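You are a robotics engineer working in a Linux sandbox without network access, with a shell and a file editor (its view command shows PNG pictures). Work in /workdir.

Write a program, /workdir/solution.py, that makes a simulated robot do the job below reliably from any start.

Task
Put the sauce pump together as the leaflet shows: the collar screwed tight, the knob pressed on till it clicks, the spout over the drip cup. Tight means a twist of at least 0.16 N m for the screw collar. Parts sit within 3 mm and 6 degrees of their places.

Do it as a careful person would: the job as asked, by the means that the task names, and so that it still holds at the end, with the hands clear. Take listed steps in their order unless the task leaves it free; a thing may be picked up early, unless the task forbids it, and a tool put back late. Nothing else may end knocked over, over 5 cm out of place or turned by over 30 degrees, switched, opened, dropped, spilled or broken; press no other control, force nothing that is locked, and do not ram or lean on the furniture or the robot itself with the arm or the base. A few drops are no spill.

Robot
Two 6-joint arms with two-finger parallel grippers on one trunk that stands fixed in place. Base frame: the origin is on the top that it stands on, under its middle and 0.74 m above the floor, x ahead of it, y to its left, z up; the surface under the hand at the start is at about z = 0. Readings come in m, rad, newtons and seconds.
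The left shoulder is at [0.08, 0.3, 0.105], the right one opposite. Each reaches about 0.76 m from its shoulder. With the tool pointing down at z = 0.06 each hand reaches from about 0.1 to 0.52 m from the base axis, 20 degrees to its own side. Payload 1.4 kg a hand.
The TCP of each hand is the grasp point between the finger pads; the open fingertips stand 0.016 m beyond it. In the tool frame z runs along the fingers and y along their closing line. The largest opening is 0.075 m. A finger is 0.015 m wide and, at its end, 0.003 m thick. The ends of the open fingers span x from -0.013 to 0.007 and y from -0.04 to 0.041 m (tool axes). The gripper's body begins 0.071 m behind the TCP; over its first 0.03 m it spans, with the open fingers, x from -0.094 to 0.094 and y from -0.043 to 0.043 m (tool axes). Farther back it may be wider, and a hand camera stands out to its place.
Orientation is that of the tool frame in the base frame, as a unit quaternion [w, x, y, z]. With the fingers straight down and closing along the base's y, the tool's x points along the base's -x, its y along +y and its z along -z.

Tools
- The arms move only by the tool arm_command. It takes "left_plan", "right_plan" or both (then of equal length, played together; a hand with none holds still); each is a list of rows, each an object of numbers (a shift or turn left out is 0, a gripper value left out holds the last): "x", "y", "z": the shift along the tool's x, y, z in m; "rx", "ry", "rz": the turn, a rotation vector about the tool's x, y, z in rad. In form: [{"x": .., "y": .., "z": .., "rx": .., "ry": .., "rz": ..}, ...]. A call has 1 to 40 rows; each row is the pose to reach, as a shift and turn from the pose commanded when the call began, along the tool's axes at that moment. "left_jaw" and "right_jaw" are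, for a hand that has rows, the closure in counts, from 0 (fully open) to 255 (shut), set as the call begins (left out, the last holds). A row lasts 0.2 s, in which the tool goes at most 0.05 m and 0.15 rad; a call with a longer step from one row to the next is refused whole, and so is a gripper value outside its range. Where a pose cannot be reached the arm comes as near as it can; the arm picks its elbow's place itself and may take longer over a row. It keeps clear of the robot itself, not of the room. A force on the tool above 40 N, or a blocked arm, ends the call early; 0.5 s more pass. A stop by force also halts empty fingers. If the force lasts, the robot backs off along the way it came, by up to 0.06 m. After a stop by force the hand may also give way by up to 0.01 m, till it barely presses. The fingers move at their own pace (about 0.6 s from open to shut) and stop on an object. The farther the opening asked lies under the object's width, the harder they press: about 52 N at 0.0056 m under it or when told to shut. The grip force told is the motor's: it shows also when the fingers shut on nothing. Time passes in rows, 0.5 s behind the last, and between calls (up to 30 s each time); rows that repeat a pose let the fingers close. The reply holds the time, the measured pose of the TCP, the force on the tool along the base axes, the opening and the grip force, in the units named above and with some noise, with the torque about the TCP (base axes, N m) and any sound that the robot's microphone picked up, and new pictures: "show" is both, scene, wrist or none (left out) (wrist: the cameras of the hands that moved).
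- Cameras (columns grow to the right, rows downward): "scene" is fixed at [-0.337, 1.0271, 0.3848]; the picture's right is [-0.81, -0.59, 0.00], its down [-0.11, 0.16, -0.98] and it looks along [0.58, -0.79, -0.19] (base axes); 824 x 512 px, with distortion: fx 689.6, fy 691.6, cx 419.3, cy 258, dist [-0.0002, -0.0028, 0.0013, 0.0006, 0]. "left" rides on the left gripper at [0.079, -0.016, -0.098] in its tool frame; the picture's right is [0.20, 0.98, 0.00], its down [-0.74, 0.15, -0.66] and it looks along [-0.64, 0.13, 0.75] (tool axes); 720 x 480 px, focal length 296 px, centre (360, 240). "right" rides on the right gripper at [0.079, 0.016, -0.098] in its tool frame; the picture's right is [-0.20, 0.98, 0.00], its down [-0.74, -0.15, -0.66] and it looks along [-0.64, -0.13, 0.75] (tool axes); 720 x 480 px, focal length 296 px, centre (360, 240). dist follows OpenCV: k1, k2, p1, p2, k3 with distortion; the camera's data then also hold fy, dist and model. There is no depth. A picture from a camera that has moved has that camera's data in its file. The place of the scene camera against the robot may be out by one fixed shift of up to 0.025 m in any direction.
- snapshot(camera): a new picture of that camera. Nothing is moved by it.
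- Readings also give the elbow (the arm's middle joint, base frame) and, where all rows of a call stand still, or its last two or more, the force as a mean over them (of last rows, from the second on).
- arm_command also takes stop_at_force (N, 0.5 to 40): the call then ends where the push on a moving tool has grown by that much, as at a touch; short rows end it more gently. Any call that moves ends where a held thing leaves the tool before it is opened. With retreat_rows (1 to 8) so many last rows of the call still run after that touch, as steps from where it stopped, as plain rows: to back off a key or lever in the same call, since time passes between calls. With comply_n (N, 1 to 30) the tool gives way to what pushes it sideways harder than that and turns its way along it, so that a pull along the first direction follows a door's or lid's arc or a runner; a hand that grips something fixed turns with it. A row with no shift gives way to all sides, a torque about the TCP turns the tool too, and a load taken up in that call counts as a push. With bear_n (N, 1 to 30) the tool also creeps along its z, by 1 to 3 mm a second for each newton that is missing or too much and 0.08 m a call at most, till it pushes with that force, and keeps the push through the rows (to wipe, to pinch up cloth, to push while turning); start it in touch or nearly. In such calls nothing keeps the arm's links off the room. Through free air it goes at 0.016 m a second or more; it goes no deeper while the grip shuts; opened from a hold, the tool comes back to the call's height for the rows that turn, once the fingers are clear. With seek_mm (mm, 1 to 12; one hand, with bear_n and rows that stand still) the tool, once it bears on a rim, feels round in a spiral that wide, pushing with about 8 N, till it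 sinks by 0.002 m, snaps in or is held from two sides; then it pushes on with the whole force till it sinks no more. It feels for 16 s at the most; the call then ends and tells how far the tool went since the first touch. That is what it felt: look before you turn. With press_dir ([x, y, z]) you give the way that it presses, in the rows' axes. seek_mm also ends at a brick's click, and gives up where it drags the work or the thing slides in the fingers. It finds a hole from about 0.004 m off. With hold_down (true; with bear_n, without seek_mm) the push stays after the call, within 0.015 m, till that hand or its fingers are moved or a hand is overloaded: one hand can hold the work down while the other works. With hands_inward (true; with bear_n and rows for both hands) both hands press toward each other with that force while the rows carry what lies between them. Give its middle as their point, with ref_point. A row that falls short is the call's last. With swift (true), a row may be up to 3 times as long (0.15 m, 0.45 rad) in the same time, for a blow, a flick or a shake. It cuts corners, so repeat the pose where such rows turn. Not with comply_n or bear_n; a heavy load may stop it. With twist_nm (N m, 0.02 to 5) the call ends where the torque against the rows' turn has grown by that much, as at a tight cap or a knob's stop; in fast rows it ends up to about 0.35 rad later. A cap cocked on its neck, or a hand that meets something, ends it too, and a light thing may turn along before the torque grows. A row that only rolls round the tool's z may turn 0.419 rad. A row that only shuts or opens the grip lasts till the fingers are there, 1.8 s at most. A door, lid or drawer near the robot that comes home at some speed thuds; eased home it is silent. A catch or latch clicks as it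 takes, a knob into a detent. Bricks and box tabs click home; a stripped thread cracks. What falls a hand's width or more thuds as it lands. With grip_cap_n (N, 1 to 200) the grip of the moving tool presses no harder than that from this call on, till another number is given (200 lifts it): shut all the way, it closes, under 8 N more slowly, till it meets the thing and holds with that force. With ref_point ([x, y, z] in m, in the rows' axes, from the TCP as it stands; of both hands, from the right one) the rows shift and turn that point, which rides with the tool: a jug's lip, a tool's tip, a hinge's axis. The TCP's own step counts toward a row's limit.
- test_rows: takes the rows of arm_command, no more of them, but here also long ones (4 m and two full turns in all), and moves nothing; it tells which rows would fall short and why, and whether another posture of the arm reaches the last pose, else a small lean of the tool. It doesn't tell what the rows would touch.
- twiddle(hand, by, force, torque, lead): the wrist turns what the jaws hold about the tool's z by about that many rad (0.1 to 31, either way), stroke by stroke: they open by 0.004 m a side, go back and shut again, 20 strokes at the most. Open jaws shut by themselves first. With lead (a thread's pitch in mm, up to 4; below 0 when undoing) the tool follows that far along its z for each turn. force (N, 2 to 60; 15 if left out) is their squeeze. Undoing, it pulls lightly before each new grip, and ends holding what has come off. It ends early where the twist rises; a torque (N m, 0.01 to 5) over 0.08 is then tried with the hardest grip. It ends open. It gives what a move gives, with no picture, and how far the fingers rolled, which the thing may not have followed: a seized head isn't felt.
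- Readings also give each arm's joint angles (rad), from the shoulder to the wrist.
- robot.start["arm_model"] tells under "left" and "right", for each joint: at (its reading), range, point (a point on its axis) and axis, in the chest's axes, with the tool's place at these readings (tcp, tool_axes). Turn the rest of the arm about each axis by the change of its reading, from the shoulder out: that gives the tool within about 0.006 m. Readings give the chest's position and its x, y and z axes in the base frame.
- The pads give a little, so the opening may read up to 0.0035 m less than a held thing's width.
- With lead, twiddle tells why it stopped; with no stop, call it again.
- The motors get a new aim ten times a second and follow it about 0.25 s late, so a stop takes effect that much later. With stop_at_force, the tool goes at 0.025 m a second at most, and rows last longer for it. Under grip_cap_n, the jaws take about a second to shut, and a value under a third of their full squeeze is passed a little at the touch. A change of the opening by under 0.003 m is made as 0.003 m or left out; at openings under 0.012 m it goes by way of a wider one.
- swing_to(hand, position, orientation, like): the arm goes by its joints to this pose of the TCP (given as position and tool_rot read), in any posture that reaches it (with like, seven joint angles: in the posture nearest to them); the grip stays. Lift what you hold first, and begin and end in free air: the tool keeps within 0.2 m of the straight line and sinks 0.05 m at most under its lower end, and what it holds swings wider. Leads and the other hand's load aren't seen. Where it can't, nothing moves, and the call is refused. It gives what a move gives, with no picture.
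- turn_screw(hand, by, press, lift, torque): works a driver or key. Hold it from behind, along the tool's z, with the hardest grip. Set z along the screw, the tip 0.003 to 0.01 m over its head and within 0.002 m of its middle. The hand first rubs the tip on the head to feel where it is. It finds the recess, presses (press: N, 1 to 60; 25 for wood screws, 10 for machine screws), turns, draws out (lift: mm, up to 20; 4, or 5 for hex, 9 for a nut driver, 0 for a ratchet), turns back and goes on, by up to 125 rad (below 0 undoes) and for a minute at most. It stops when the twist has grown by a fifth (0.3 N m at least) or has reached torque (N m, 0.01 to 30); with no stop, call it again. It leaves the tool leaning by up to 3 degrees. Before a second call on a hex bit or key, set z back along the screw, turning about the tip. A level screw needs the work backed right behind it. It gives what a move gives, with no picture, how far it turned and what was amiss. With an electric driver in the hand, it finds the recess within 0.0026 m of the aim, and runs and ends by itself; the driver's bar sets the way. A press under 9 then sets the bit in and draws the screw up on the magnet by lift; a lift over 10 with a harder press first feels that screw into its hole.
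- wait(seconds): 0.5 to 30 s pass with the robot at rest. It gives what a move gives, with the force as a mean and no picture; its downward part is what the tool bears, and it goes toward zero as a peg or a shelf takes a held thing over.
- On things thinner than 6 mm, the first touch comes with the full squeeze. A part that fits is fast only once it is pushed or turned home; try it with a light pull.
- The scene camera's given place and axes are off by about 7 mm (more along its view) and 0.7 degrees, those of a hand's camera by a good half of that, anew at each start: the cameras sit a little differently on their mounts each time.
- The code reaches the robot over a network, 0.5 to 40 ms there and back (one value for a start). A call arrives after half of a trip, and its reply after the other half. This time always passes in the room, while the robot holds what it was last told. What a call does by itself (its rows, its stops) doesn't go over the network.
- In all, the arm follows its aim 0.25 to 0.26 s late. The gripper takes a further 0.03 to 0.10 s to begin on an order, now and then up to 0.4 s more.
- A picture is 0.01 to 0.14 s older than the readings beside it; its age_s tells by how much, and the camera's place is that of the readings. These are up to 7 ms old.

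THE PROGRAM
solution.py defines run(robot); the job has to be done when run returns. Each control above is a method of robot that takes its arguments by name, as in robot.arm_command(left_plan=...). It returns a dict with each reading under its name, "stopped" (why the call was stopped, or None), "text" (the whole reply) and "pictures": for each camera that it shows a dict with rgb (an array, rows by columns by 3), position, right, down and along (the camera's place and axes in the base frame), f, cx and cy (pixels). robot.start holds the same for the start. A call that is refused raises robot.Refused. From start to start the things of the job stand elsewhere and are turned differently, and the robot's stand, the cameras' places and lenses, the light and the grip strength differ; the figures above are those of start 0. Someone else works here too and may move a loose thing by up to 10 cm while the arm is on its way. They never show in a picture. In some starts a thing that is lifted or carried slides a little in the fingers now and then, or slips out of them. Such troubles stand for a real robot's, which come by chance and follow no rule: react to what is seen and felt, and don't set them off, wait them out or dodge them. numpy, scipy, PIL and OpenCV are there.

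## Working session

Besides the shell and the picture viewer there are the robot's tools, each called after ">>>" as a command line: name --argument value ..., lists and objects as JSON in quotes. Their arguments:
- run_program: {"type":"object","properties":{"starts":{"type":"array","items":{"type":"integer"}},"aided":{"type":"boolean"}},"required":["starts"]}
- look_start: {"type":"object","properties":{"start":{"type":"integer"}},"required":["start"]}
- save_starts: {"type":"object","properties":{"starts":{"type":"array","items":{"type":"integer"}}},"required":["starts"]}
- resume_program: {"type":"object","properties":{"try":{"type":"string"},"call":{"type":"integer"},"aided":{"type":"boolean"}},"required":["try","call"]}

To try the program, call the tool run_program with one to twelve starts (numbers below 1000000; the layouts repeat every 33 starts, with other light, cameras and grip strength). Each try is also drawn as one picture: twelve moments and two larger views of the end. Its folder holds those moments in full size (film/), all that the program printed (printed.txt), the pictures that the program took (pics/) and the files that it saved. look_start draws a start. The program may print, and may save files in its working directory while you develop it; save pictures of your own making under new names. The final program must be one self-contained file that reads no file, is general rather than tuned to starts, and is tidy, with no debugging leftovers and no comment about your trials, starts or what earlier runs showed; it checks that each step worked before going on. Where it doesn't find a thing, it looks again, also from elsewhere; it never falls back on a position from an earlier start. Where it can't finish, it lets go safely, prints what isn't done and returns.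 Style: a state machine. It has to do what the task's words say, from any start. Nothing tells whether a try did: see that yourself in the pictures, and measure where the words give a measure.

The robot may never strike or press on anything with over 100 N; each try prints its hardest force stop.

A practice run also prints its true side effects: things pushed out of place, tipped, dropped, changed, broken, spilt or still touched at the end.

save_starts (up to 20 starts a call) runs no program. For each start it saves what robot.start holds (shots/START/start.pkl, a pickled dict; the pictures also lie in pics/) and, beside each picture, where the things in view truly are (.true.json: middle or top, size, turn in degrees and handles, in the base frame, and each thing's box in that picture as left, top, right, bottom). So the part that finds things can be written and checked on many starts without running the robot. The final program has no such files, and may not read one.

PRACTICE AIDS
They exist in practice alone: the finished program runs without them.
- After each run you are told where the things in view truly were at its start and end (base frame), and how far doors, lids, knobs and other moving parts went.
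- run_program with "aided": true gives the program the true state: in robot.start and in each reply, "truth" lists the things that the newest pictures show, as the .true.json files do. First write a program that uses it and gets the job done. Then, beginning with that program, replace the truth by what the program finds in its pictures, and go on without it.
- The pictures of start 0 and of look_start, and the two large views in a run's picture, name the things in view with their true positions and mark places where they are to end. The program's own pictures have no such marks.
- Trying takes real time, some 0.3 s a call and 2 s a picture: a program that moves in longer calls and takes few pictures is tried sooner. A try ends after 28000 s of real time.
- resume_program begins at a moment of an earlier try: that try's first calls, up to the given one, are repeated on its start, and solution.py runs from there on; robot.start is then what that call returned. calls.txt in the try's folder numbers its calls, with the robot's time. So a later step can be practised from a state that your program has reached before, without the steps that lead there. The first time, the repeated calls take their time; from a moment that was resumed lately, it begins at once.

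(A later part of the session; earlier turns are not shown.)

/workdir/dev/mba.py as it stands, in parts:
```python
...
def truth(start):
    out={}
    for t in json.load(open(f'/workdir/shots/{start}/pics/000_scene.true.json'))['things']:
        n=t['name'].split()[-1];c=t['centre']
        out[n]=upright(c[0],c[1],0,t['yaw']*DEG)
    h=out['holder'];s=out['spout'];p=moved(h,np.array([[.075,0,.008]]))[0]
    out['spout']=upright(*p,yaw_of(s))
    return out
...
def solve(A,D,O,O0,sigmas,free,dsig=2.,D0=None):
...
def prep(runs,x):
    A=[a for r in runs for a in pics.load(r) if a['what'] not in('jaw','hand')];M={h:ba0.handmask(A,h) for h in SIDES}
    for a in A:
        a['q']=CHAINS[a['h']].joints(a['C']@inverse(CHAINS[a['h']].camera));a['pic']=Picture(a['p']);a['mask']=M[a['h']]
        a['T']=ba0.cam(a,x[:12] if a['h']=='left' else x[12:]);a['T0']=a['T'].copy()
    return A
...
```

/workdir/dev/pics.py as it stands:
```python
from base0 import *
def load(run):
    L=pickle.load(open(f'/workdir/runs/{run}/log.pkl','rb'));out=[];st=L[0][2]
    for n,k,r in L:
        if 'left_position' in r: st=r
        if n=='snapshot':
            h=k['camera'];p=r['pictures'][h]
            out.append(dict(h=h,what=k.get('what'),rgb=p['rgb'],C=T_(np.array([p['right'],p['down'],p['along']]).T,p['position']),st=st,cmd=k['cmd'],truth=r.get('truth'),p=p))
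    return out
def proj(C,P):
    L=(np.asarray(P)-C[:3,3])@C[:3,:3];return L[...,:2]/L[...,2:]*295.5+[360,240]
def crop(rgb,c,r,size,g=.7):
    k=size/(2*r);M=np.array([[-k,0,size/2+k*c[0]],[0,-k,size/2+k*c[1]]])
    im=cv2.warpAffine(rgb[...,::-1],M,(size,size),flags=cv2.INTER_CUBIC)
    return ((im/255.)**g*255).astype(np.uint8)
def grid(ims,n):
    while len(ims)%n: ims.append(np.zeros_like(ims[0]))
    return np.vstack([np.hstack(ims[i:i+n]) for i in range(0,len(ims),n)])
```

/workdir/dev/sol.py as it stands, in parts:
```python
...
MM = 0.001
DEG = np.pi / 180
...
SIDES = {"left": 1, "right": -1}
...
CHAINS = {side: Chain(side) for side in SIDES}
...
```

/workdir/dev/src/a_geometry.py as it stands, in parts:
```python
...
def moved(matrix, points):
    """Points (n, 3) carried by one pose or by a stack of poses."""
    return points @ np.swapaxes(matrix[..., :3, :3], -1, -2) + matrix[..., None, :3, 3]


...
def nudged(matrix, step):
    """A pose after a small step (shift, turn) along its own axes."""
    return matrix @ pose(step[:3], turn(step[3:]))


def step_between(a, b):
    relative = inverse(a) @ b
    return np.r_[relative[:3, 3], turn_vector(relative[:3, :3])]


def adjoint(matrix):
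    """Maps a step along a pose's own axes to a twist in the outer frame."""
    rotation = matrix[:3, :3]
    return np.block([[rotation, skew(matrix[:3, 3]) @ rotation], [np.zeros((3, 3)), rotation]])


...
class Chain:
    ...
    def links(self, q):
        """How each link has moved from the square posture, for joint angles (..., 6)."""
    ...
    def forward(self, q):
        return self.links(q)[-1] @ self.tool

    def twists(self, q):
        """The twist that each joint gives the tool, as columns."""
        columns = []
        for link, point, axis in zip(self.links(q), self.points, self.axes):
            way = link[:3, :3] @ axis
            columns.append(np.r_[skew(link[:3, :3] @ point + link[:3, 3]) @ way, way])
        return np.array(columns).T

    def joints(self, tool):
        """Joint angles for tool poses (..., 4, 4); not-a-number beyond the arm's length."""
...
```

View /tmp/v/a.jpg

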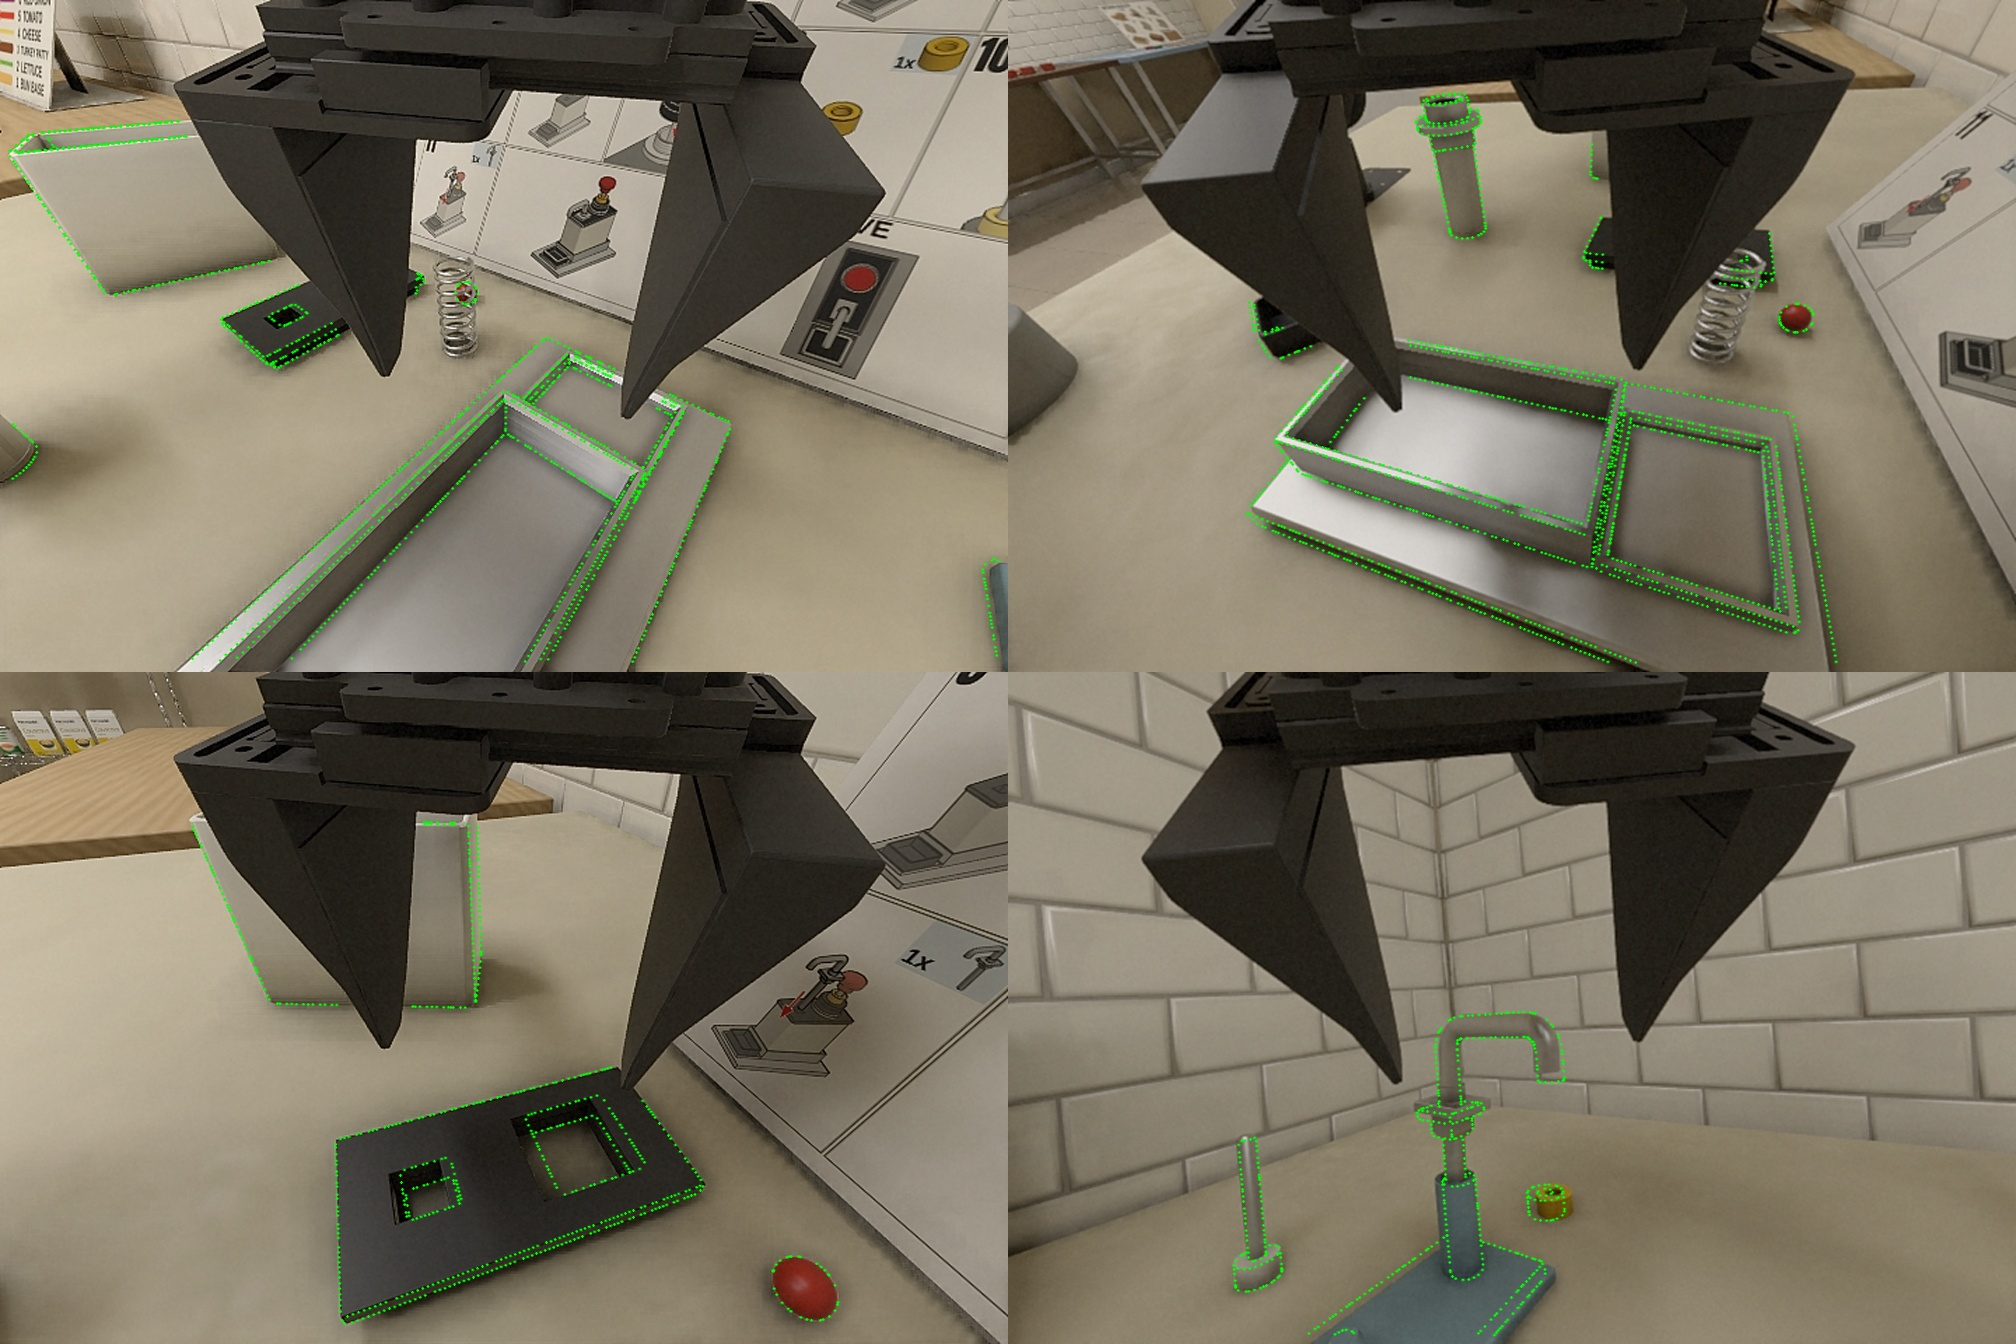

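```bash
cd /workdir/dev; export OMP_NUM_THREADS=1 OPENBLAS_NUM_THREADS=1; cat > mba2.py <<'E'
from mba import *
from scipy.optimize import least_squares
def grav(h,q):
    ch=CHAINS[h];L=ch.links(q);tw=ch.twists(q)
    com=[(1,ch.root+[.02,0,.13],1.2),(2,ch.root+[.14,0,.32],1.0),(3,ch.root+[.32,0,.35],.45),(4,ch.root+[.37,0,.324],.4),(5,ch.root+[.43,0,.32],.7)]
    t=np.zeros(6)
    for k,p,m in com:
        x=moved(L[k],p[None])[0];F=np.array([0,0,-9.8*m]);t[:k+1]+=(np.r_[F,np.cross(x,F)]@tw)[:k+1]
    return t
def model(a,th):
    ch=CHAINS[a['h']];q=a['q']+th[:6]
    if len(th)>12: q=q+th[12:18]*a['tau']
    return nudged(ch.forward(q)@ch.camera,th[6:12])
def fitkin(A,h,n=18,show=False):
    B=[a for a in A if a['h']==h and a['n']>150];sig=np.r_[[.04]*6,[.004]*3,[.008]*3,[.01]*6][:n]
    for a in A: a['tau']=grav(a['h'],a['q'])
    W=[np.linalg.cholesky(np.linalg.inv(np.linalg.inv(a['H']+np.eye(6))+np.diag([.0007]*3+[.002]*3)**2)).T for a in B]
    r=least_squares(lambda th:np.concatenate([w@step_between(a['T'],model(a,th)) for a,w in zip(B,W)]+[th/sig]),np.zeros(n),loss='cauchy',x_scale=sig)
    th=r.x;print(h,'off deg',th[:6]/DEG,'mount',th[6:9]/MM,th[9:12]/DEG,'flex mrad/Nm',th[12:]*1e3,'med',np.median(np.abs(r.fun)))
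    if show:
        for a in B:
            d=step_between(model(a,th),a['T']);tw=CHAINS[h].twists(a['q']);dq=np.linalg.solve(tw,adjoint(a['T'])@d)
            print(a['what'][-6:].ljust(6),int(a['n']),d[:3]/MM,d[3:]/DEG,'dq',dq*1e3,'tau',a['tau'][1:],'lag',1e3*(CHAINS[h].joints(a['cmd'][h])-a['q']).round(3))
    return th
if __name__=='__main__':
    A=prep(['007_start10','008_start10'],pickle.load(open('cal_008_start10.pkl','rb')))
    T,O,D=pickle.load(open('mba1.pkl','rb'));O0=truth(10)
    for a,t in zip(A,T): a['T']=t
    D['lid'].update(by=25,sy=-33,bw=35);D['spout'].update(k0=72,f0=88,f1=92,end=112)
    fixed={('lid','w'),('lid','l'),('lid','h'),('base','w'),('base','l'),('jar','h'),('jar','l'),('barrel','h'),('plunger','h')}
    fr=lambda n,k:(n,k) not in fixed and k not in('c','f')
    solve(A,D,O,O0,(2,1.5,1.2),fr)
    for it in range(2):
        for h in SIDES:
            th=fitkin(A,h)
            for a in A:
                if a['h']==h: a['T0']=model(a,th);a['T']=a['T0'].copy()
        S=solve(A,D,O,O0,(2.5,2,1.5,1.2,1,1,.8,.8),fr)
    for n in D: print(n,{k:round(float(v),1) for k,v in D[n].items()})
    for h in SIDES: fitkin(A,h,12);fitkin(A,h,18,h=='left')
    pickle.dump(([a['T'] for a in A],O,D),open('mba2.pkl','wb'))
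    pickle.dump([{k:a[k] for k in a if k in('h','q','T','H','n','what','cmd','st','tau')} for a in A],open('cams10.pkl','wb'))
E
time python3 mba2.py | cut -c1-230
```

```text
{'base': (0.58, 0.58), 'jar': (0.58, 0.47), 'cup': (0.52, 0.57), 'lid': (0.7, 0.43), 'barrel': (0.64, 0.55), 'ball': (0.73, 0.55), 'plunger': (0.7, 0.58), 'ring': (0.6, 0.74), 'spout': (0.56, 0.88), 'collar': (0.73, 0.44), 'knob':
left off deg [ 0.27  1.13 -1.51  1.29  0.75 -2.67] mount [ 0.81 -0.37  2.62] [-0.36  0.02  0.04] flex mrad/Nm [-0.   -1.    2.31 -2.29 -2.77 -0.15] med 1.1885397606689048
right off deg [-0.78  1.61  0.82  1.52 -0.78 -0.26] mount [-1.74  3.91  3.66] [0.06 0.26 0.34] flex mrad/Nm [-0.    0.24 -1.83 11.32 10.79  0.17] med 2.7508724842782155
{'base': (0.5, 0.58), 'jar': (0.5, 0.48), 'cup': (0.39, 0.55), 'lid': (0.67, 0.41), 'barrel': (0.56, 0.53), 'ball': (0.63, 0.47), 'plunger': (0.54, 0.65), 'ring': (0.25, 0.83), 'spout': (0.42, 0.75), 'collar': (0.57, 0.56), 'knob'
left off deg [ 0.23  1.29 -2.74  1.53  0.81 -2.69] mount [ 0.64 -1.37  3.5 ] [-0.36  0.01  0.05] flex mrad/Nm [ 0.   -1.32  5.33 -1.55 -2.41  0.11] med 1.125030147797048
right off deg [-0.61  1.75  0.24  1.46 -0.74 -0.24] mount [-0.89  4.75  4.82] [-0.07  0.18  0.19] flex mrad/Nm [ 0.   -0.04 -0.12 21.96  8.05  0.04] med 2.2201134101583557
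{'base': (0.5, 0.59), 'jar': (0.47, 0.53), 'cup': (0.34, 0.55), 'lid': (0.66, 0.42), 'barrel': (0.56, 0.54), 'ball': (0.61, 0.51), 'plunger': (0.54, 0.65), 'ring': (0.29, 0.86), 'spout': (0.44, 0.74), 'collar': (0.61, 0.53), 'knob
base {'w': 110.0, 'l': 210.0, 't': 11.4, 'jy': 30.0, 'jw': 67.0, 'jl': 130.6, 'jiw': 63.0, 'jil': 126.8, 'jh': 36.4, 'cy': -67.1, 'cw': 66.6, 'cl': 58.5, 'ciw': 66.6, 'cil': 58.5, 'ch': 17.9}
jar {'w': 55.8, 'l': 120.0, 'h': 100.0, 'iw': 52.9, 'il': 117.0, 'c': 4.0, 'f': 3.0}
cup {'w': 55.6, 'l': 48.9, 'h': 19.0, 'iw': 54.3, 'il': 48.0, 'c': 4.0, 'f': 3.0}
lid {'w': 58.0, 'l': 120.0, 'h': 14.0, 'p': 7.9, 'pw': 50.2, 'pl': 112.2, 'by': 22.1, 'bw': 34.8, 'sy': -34.1, 'sw': 17.8}
barrel {'r': 15.2, 'k0': 75.7, 'kw': 32.6, 'f0': 86.0, 'f1': 91.9, 'fr': 23.6, 'nr': 15.0, 'h': 104.0, 'br': 13.0}
ball {'r': 7.6}
plunger {'pr': 11.4, 'ph': 12.7, 'r': 3.3, 'h': 85.0}
ring {'r': 11.2, 'h': 15.3, 'br': 6.2}
collar {'r': 20.9, 'h': 16.2, 'br': 5.3}
knob {'r': 19.3, 'h': 28.0, 'h1': 24.0, 'h0': 13.9, 'sr': 12.0}
holder {'w': 199.2, 'l': 71.2, 't': 5.1, 'sx': 74.7, 'sr': 6.0, 'sh': 59.1, 'px': -0.7, 'pr': 5.1, 'ph': 28.3, 'bx': -68.4, 'brr': 6.2, 'bh': 14.6}
spout {'r': 5.8, 'k0': 76.2, 'kw': 16.7, 'f0': 86.8, 'f1': 92.1, 'fw': 30.3, 'top': 133.6, 'out': 64.5, 'end': 111.4, 'b': 11.3, 'pr': 4.7}
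left off deg [ 0.19  0.66 -0.74  1.26  0.79 -2.7 ] mount [ 0.59 -1.05  3.7 ] [-0.37 -0.02  0.02] flex mrad/Nm [] med 1.3682251745198124
left off deg [ 0.23  1.1  -1.98  1.34  0.8  -2.69] mount [ 0.94 -1.44  3.95] [-0.32  0.    0.03] flex mrad/Nm [-0.   -1.2   3.42  1.18 -1.94  0.37] med 1.2595598738883869
p base 931 [2.32 4.61 2.24] [ 0.63 -0.34 -0.1 ] dq [ -7.2   35.5  -61.28  35.91  -7.26  -9.61] tau [10.67  5.13  0.1   0.   -0.  ] lag [ -5.   1.   3.   2.   5. -12.]
p base 904 [ 0.43 -0.1  -0.25] [0.16 0.1  0.36] dq [ 1.38  1.42 -1.02  3.1   5.78 -2.59] tau [5.88 6.08 1.08 0.01 0.  ] lag [  1.  -4.   5. -14.  -5.  -6.]
p base 1037 [-1.89  2.54 -0.13] [0.33 0.09 0.39] dq [ -3.01  15.03 -27.37  19.05  -4.31  -5.89] tau [ 8.75  5.35  0.24 -0.08 -0.  ] lag [ 4.  5. -8. 10. 13. 13.]
p base 885 [-0.   -2.08  0.19] [-0.22 -0.01  0.5 ] dq [ 1.97  9.02 -2.65  1.71  5.93  0.45] tau [ 6.21  5.55  0.62 -0.49 -0.  ] lag [ 6. -2. -0. -6. 16. -5.]
p base 981 [-0.08  0.02 -1.13] [-0.01  0.23  0.11] dq [-3.32 -2.68  2.78 -2.45  1.12  0.76] tau [ 5.97  5.43  0.4   0.53 -0.  ] lag [  3.   1.   4. -11. -14.  -8.]
p base 1122 [ 0.2   0.18 -0.21] [0.48 0.21 0.13] dq [ 1.62  1.61  0.24 -1.34  9.48  2.03] tau [8.99 5.35 0.24 0.1  0.  ] lag [-2.  6. -8. 11.  6.  6.]
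ce jar 309 [-8.43 -4.96 -1.32] [-1.23  0.81 -0.2 ] dq [ 40.09 -24.78  27.67 -24.48  33.44  45.13] tau [2.8  6.15 1.08 0.02 0.  ] lag [ -6.  -4.   8. -17.  -2.   4.]
ce jar 227 [-6.84 -0.71  2.44] [0.54 1.37 1.05] dq [ -0.81  43.86 -41.21  29.04  -1.89   6.65] tau [ 6.95  5.25  0.23 -0.09 -0.  ] lag [ 6.  0.  4.  1.  9. 12.]
ce jar 372 [ 1.02  1.17 -1.29] [ 0.82 -0.78  0.01] dq [ -2.44  -7.01   4.07 -12.06 -15.93 -21.82] tau [ 4.56  5.48  0.39 -0.53  0.  ] lag [  3.   3.  10. -17.  15.   9.]
ce jar 1113 [-2.3  -2.81  1.07] [-0.92 -0.07 -0.35] dq [ -3.56  -5.22  12.91  -2.21 -16.82  -2.4 ] tau [ 4.56  5.29  0.19  0.55 -0.  ] lag [  5.   0.   1. -10. -12.  -1.]
ce jar 789 [-3.44 -0.08 -0.49] [-0.92  0.33 -0.18] dq [ -0.64 -15.13  10.69  -5.59 -12.8    7.37] tau [7.06 5.24 0.23 0.1  0.  ] lag [ 3.  4.  1.  1.  8. 10.]
ip cup 466 [-0.15 -1.48  1.45] [-0.04  0.73  0.29] dq [ 1.83  1.28  7.09 -7.52 12.92  6.19] tau [ 5.54  5.13  0.07  0.01 -0.  ] lag [ -1.   2. -11.   2.   8.   8.]
ip cup 726 [ 0.51 -0.6   2.04] [-0.39 -0.03  0.2 ] dq [-2.42  1.32  3.14 -5.32  6.78 -5.62] tau [ 3.76  5.29  0.24 -0.08  0.  ] lag [ 5. -4.  4. -7. 11. 14.]
ip cup 309 [ 2.27  0.76 -3.24] [-0.28 -0.54 -1.14] dq [-20.56  12.23 -23.83  27.93 -17.33 -13.44] tau [ 4.02  5.29  0.23  0.09 -0.  ] lag [  1.   3.   2. -10.  -8. -10.]
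mp lid 666 [-2.45 -0.91  0.55] [-0.8  -0.3   0.32] dq [  8.5   -8.37  10.52 -16.     1.62   0.64] tau [ 9.65  5.19  0.08  0.   -0.  ] lag [-1. -4.  5. -6.  3. -5.]
mp lid 942 [-1.55 -1.2   1.29] [-0.42 -0.25 -0.24] dq [  5.78  -1.74   5.96 -12.33  -1.83   5.33] tau [2.57 6.19 1.08 0.01 0.  ] lag [-1. -7. -3. -2. -6. -7.]
mp lid 492 [-0.71  5.79  1.17] [ 2.14 -0.27 -0.4 ] dq [-21.81   8.09  -9.87   1.52 -39.93 -18.75] tau [ 7.68  5.32  0.25 -0.09 -0.  ] lag [ -3.   5. -11.  16.   6.   6.]
mp lid 675 [ 0.53 -0.52 -0.22] [-0.07 -0.18 -0.01] dq [ 1.47 -1.59  3.83 -4.27  1.27 -2.57] tau [ 5.12  5.32  0.36 -0.53  0.  ] lag [  6.   4.   9. -13.  17.  15.]
mp lid 1067 [-1.2   1.22  0.38] [-0.11  0.17 -0.02] dq [ 3.77 -2.87  0.4  -0.85 -0.01  6.47] tau [8.09 5.31 0.25 0.09 0.  ] lag [  1.   9. -10.  11.  -8.  -7.]
e ball 884 [-0.22  0.45  0.37] [ 0.05  0.02 -0.15] dq [-0.76  2.21 -3.41  1.98 -1.89  1.61] tau [ 5.92  6.14  1.08  0.02 -0.  ] lag [ -0.  -5.   4. -10.   6.   8.]
e ball 504 [-3.28  2.02 -1.22] [0.53 0.01 0.27] dq [ -0.31  22.45 -41.51  24.57  -8.25  -2.63] tau [ 9.96  5.3   0.24 -0.09 -0.  ] lag [ 2.  5. -3.  7.  8. 13.]
e ball 805 [ 0.45  0.6  -1.3 ] [ 0.01 -0.42  0.02] dq [ 3.77 -3.11  1.83 -2.07 -0.56 -5.09] tau [ 7.19  5.53  0.56 -0.51  0.  ] lag [ -0.   0.   5. -14.  11.   7.]
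e ball 900 [ 1.32  0.34 -0.34] [-0.    0.22 -0.35] dq [ -2.64  11.03 -19.65   9.85  -0.69   4.36] tau [9.97 5.24 0.22 0.09 0.  ] lag [  3.  16. -21.   9.  -9.  -8.]
spring 989 [0.49 0.44 0.36] [ 0.03  0.01 -0.06] dq [-2.41  1.84 -2.83  1.56 -1.95 -0.98] tau [5.77 6.15 1.07 0.02 0.  ] lag [  3.  -4.   3. -13.   8.  13.]
spring 473 [-3.17  2.75 -0.68] [0.54 0.05 0.2 ] dq [ -2.54  19.58 -35.43  20.88  -8.56  -3.52] tau [ 9.13  5.32  0.23 -0.09 -0.  ] lag [ 0. -0.  1.  1.  8.  8.]
spring 732 [-0.82  0.15 -0.18] [0.15 0.02 0.05] dq [ 0.24  3.91 -5.49  4.48 -1.99  1.78] tau [ 6.75  5.68  0.74 -0.46  0.  ] lag [  0.  -6.   3. -13.   9. -14.]
spring 819 [-0.26 -0.58  0.56] [-0.14  0.12 -0.08] dq [ 0.71 -0.1   2.63 -6.22 -1.09  5.42] tau [ 6.94  5.71  0.75  0.46 -0.  ] lag [ -3.   6.   3. -12. -13. -14.]
spring 846 [ 1.42  0.02 -0.57] [ 0.08  0.16 -0.28] dq [ -3.37   8.48 -13.58   7.32   0.4    1.8 ] tau [ 9.28  5.29  0.21  0.09 -0.  ] lag [  2.   9.  -5. -12.  -5. -11.]
fwd    223 [-0.09  1.07  2.04] [ 0.19 -0.49 -0.62] dq [ -7.46   8.65  -6.73  -0.86 -17.42  -3.78] tau [ 3.37  5.01  0.91  0.   -0.  ] lag [ 2. -4.  9. -7.  3. -3.]
fwd    829 [-1.57 -0.6  -1.38] [-0.43 -0.09 -0.24] dq [ 6.36 -8.53  4.55 -4.14  0.3   7.65] tau [ 3.36  5.02  0.9   0.   -0.  ] lag [-1. -0. -2. -6.  3. -7.]
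fwd    912 [-1.76 -0.6  -0.94] [-0.3   0.18  0.24] dq [11.67 -5.26  3.21 -2.32 11.24  9.11] tau [ 3.39  5.04  0.9   0.   -0.  ] lag [-0. -1. -9.  0.  2. -9.]
fwd    758 [-0.2  -1.28  0.18] [-0.06  0.46  0.5 ] dq [ 6.42 -3.16  7.87 -3.93 14.83  4.07] tau [ 3.35  5.02  0.92  0.   -0.  ] lag [ 3.  1.  4. -1.  4. -9.]
fwd    600 [ 3.2  -5.39  0.3 ] [0.05 0.31 0.77] dq [ -4.16 -17.39  38.28 -17.83  10.49 -10.43] tau [ 3.37  5.02  0.93  0.   -0.  ] lag [ 5. -3. 11.  1.  3. -7.]
roll   729 [ 2.01 -0.9   2.98] [-0.76  0.21  0.61] dq [-2.03 -0.87  5.97  1.08 14.67 -8.31] tau [ 2.4   5.2   0.64  0.08 -0.01] lag [ 8. -2.  2.  5. -1. 17.]
roll   995 [ 1.21 -0.25  1.84] [-0.68 -0.09  0.31] dq [-1.31 -1.63  2.05 -1.05 11.48 -6.57] tau [ 2.39  5.18  0.64  0.08 -0.01] lag [ 6. -2.  7. -1. -1. 12.]
roll   816 [-0.31  0.02  0.2 ] [-0.42 -0.15  0.01] dq [ 2.45  0.48 -3.64 -0.66  7.39  0.52] tau [ 2.36  5.18  0.64  0.08 -0.01] lag [-0.  1.  2. -3. -1.  7.]
roll   470 [ 1.29 -0.74  0.12] [-0.14 -0.53 -0.27] dq [  1.22  -9.79   9.88 -10.46   0.08  -0.79] tau [ 2.37  5.18  0.63  0.08 -0.01] lag [ 9.  0.  3. -4. -1. 14.]
roll   264 [ 1.96  0.42 -0.1 ] [ 0.49 -0.34 -0.88] dq [-10.36 -17.03  18.45 -12.82 -14.83  -1.21] tau [ 2.33  5.18  0.63  0.07 -0.01] lag [ 1.  6. -4. -3. -3.  6.]
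right off deg [-0.7   1.65 -0.15  2.25 -0.84 -0.52] mount [-2.17  2.69  7.21] [ 0.05 -0.02  0.03] flex mrad/Nm [] med 2.64096944284125
right off deg [-0.75  1.7  -1.45  2.14 -0.91 -0.49] mount [-1.7   1.72  8.29] [-0.34  0.01  0.05] flex mrad/Nm [-0.    0.13  3.27 14.68 15.27  0.19] med 2.282726597282159
real	2m11.576s
user	2m6.721s
sys	0m3.981s
```

```bash
cd /workdir; ls -la . dev dev/src runs
```

```text
.:
total 36
drwxr-xr-x  7 agent agent 4096 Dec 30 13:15 .
drwxr-xr-x 22 root  root  4096 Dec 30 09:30 ..
drwxr-xr-x  4 agent agent 4096 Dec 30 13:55 dev
drwxr-xr-x  2 agent agent 4096 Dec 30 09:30 pics
drwxr-xr-x 10 agent agent 4096 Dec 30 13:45 runs
drwxr-xr-x 34 agent agent 4096 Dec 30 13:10 shots
-rw-r--r--  1 agent agent 1697 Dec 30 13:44 solution.py
drwxr-xr-x  3 agent agent 4096 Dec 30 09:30 start0

dev:
total 504
drwxr-xr-x 4 agent agent   4096 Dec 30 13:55 .
drwxr-xr-x 7 agent agent   4096 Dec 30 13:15 ..
drwxr-xr-x 2 agent agent   4096 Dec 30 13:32 __pycache__
-rw-r--r-- 1 agent agent   3068 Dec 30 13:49 ba0.py
-rw-r--r-- 1 agent agent   4739 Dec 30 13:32 base0.py
-rw-r--r-- 1 agent agent    340 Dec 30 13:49 cal_008_start0.pkl
-rw-r--r-- 1 agent agent    340 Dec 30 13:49 cal_008_start10.pkl
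-rw-r--r-- 1 agent agent    340 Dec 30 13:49 cal_008_start3.pkl
-rw-r--r-- 1 agent agent 368090 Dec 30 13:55 cams10.pkl
-rw-r--r-- 1 agent agent   2542 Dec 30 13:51 dims.py
-rw-r--r-- 1 agent agent   2317 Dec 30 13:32 expl.py
-rw-r--r-- 1 agent agent    807 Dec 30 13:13 kin0.py
-rw-r--r-- 1 agent agent   6030 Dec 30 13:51 mba.py
-rw-r--r-- 1 agent agent  14940 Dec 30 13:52 mba1.pkl
-rw-r--r-- 1 agent agent  16444 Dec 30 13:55 mba2.pkl
-rw-r--r-- 1 agent agent   2538 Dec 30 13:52 mba2.py
-rw-r--r-- 1 agent agent    138 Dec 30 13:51 mk.py
-rw-r--r-- 1 agent agent    901 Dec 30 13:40 pics.py
-rw-r--r-- 1 agent agent    293 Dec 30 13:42 rough.pkl
-rw-r--r-- 1 agent agent   1364 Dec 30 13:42 rough.py
-rw-r--r-- 1 agent agent  17340 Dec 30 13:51 sol.py
drwxr-xr-x 2 agent agent   4096 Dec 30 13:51 src
-rw-r--r-- 1 agent agent    681 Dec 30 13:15 t1.py
-rw-r--r-- 1 agent agent   1120 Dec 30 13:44 t2.py

dev/src:
total 32
drwxr-xr-x 2 agent agent 4096 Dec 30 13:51 .
drwxr-xr-x 4 agent agent 4096 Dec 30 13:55 ..
-rw-r--r-- 1 agent agent 6659 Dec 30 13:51 a_geometry.py
-rw-r--r-- 1 agent agent 6247 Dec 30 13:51 b_shape.py
-rw-r--r-- 1 agent agent 4434 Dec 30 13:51 d_picture.py

runs:
total 40
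drwxr-xr-x 10 agent agent 4096 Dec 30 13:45 .
drwxr-xr-x  7 agent agent 4096 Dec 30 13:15 ..
drwxr-xr-x  3 agent agent 4096 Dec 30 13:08 002_start1
drwxr-xr-x  4 agent agent 4096 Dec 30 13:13 004_start0
drwxr-xr-x  4 agent agent 4096 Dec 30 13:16 005_start0
drwxr-xr-x  4 agent agent 4096 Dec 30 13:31 006_start4
drwxr-xr-x  4 agent agent 4096 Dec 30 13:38 007_start10
drwxr-xr-x  4 agent agent 4096 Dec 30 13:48 008_start0
drwxr-xr-x  4 agent agent 4096 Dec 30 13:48 008_start10
drwxr-xr-x  4 agent agent 4096 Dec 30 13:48 008_start3
```

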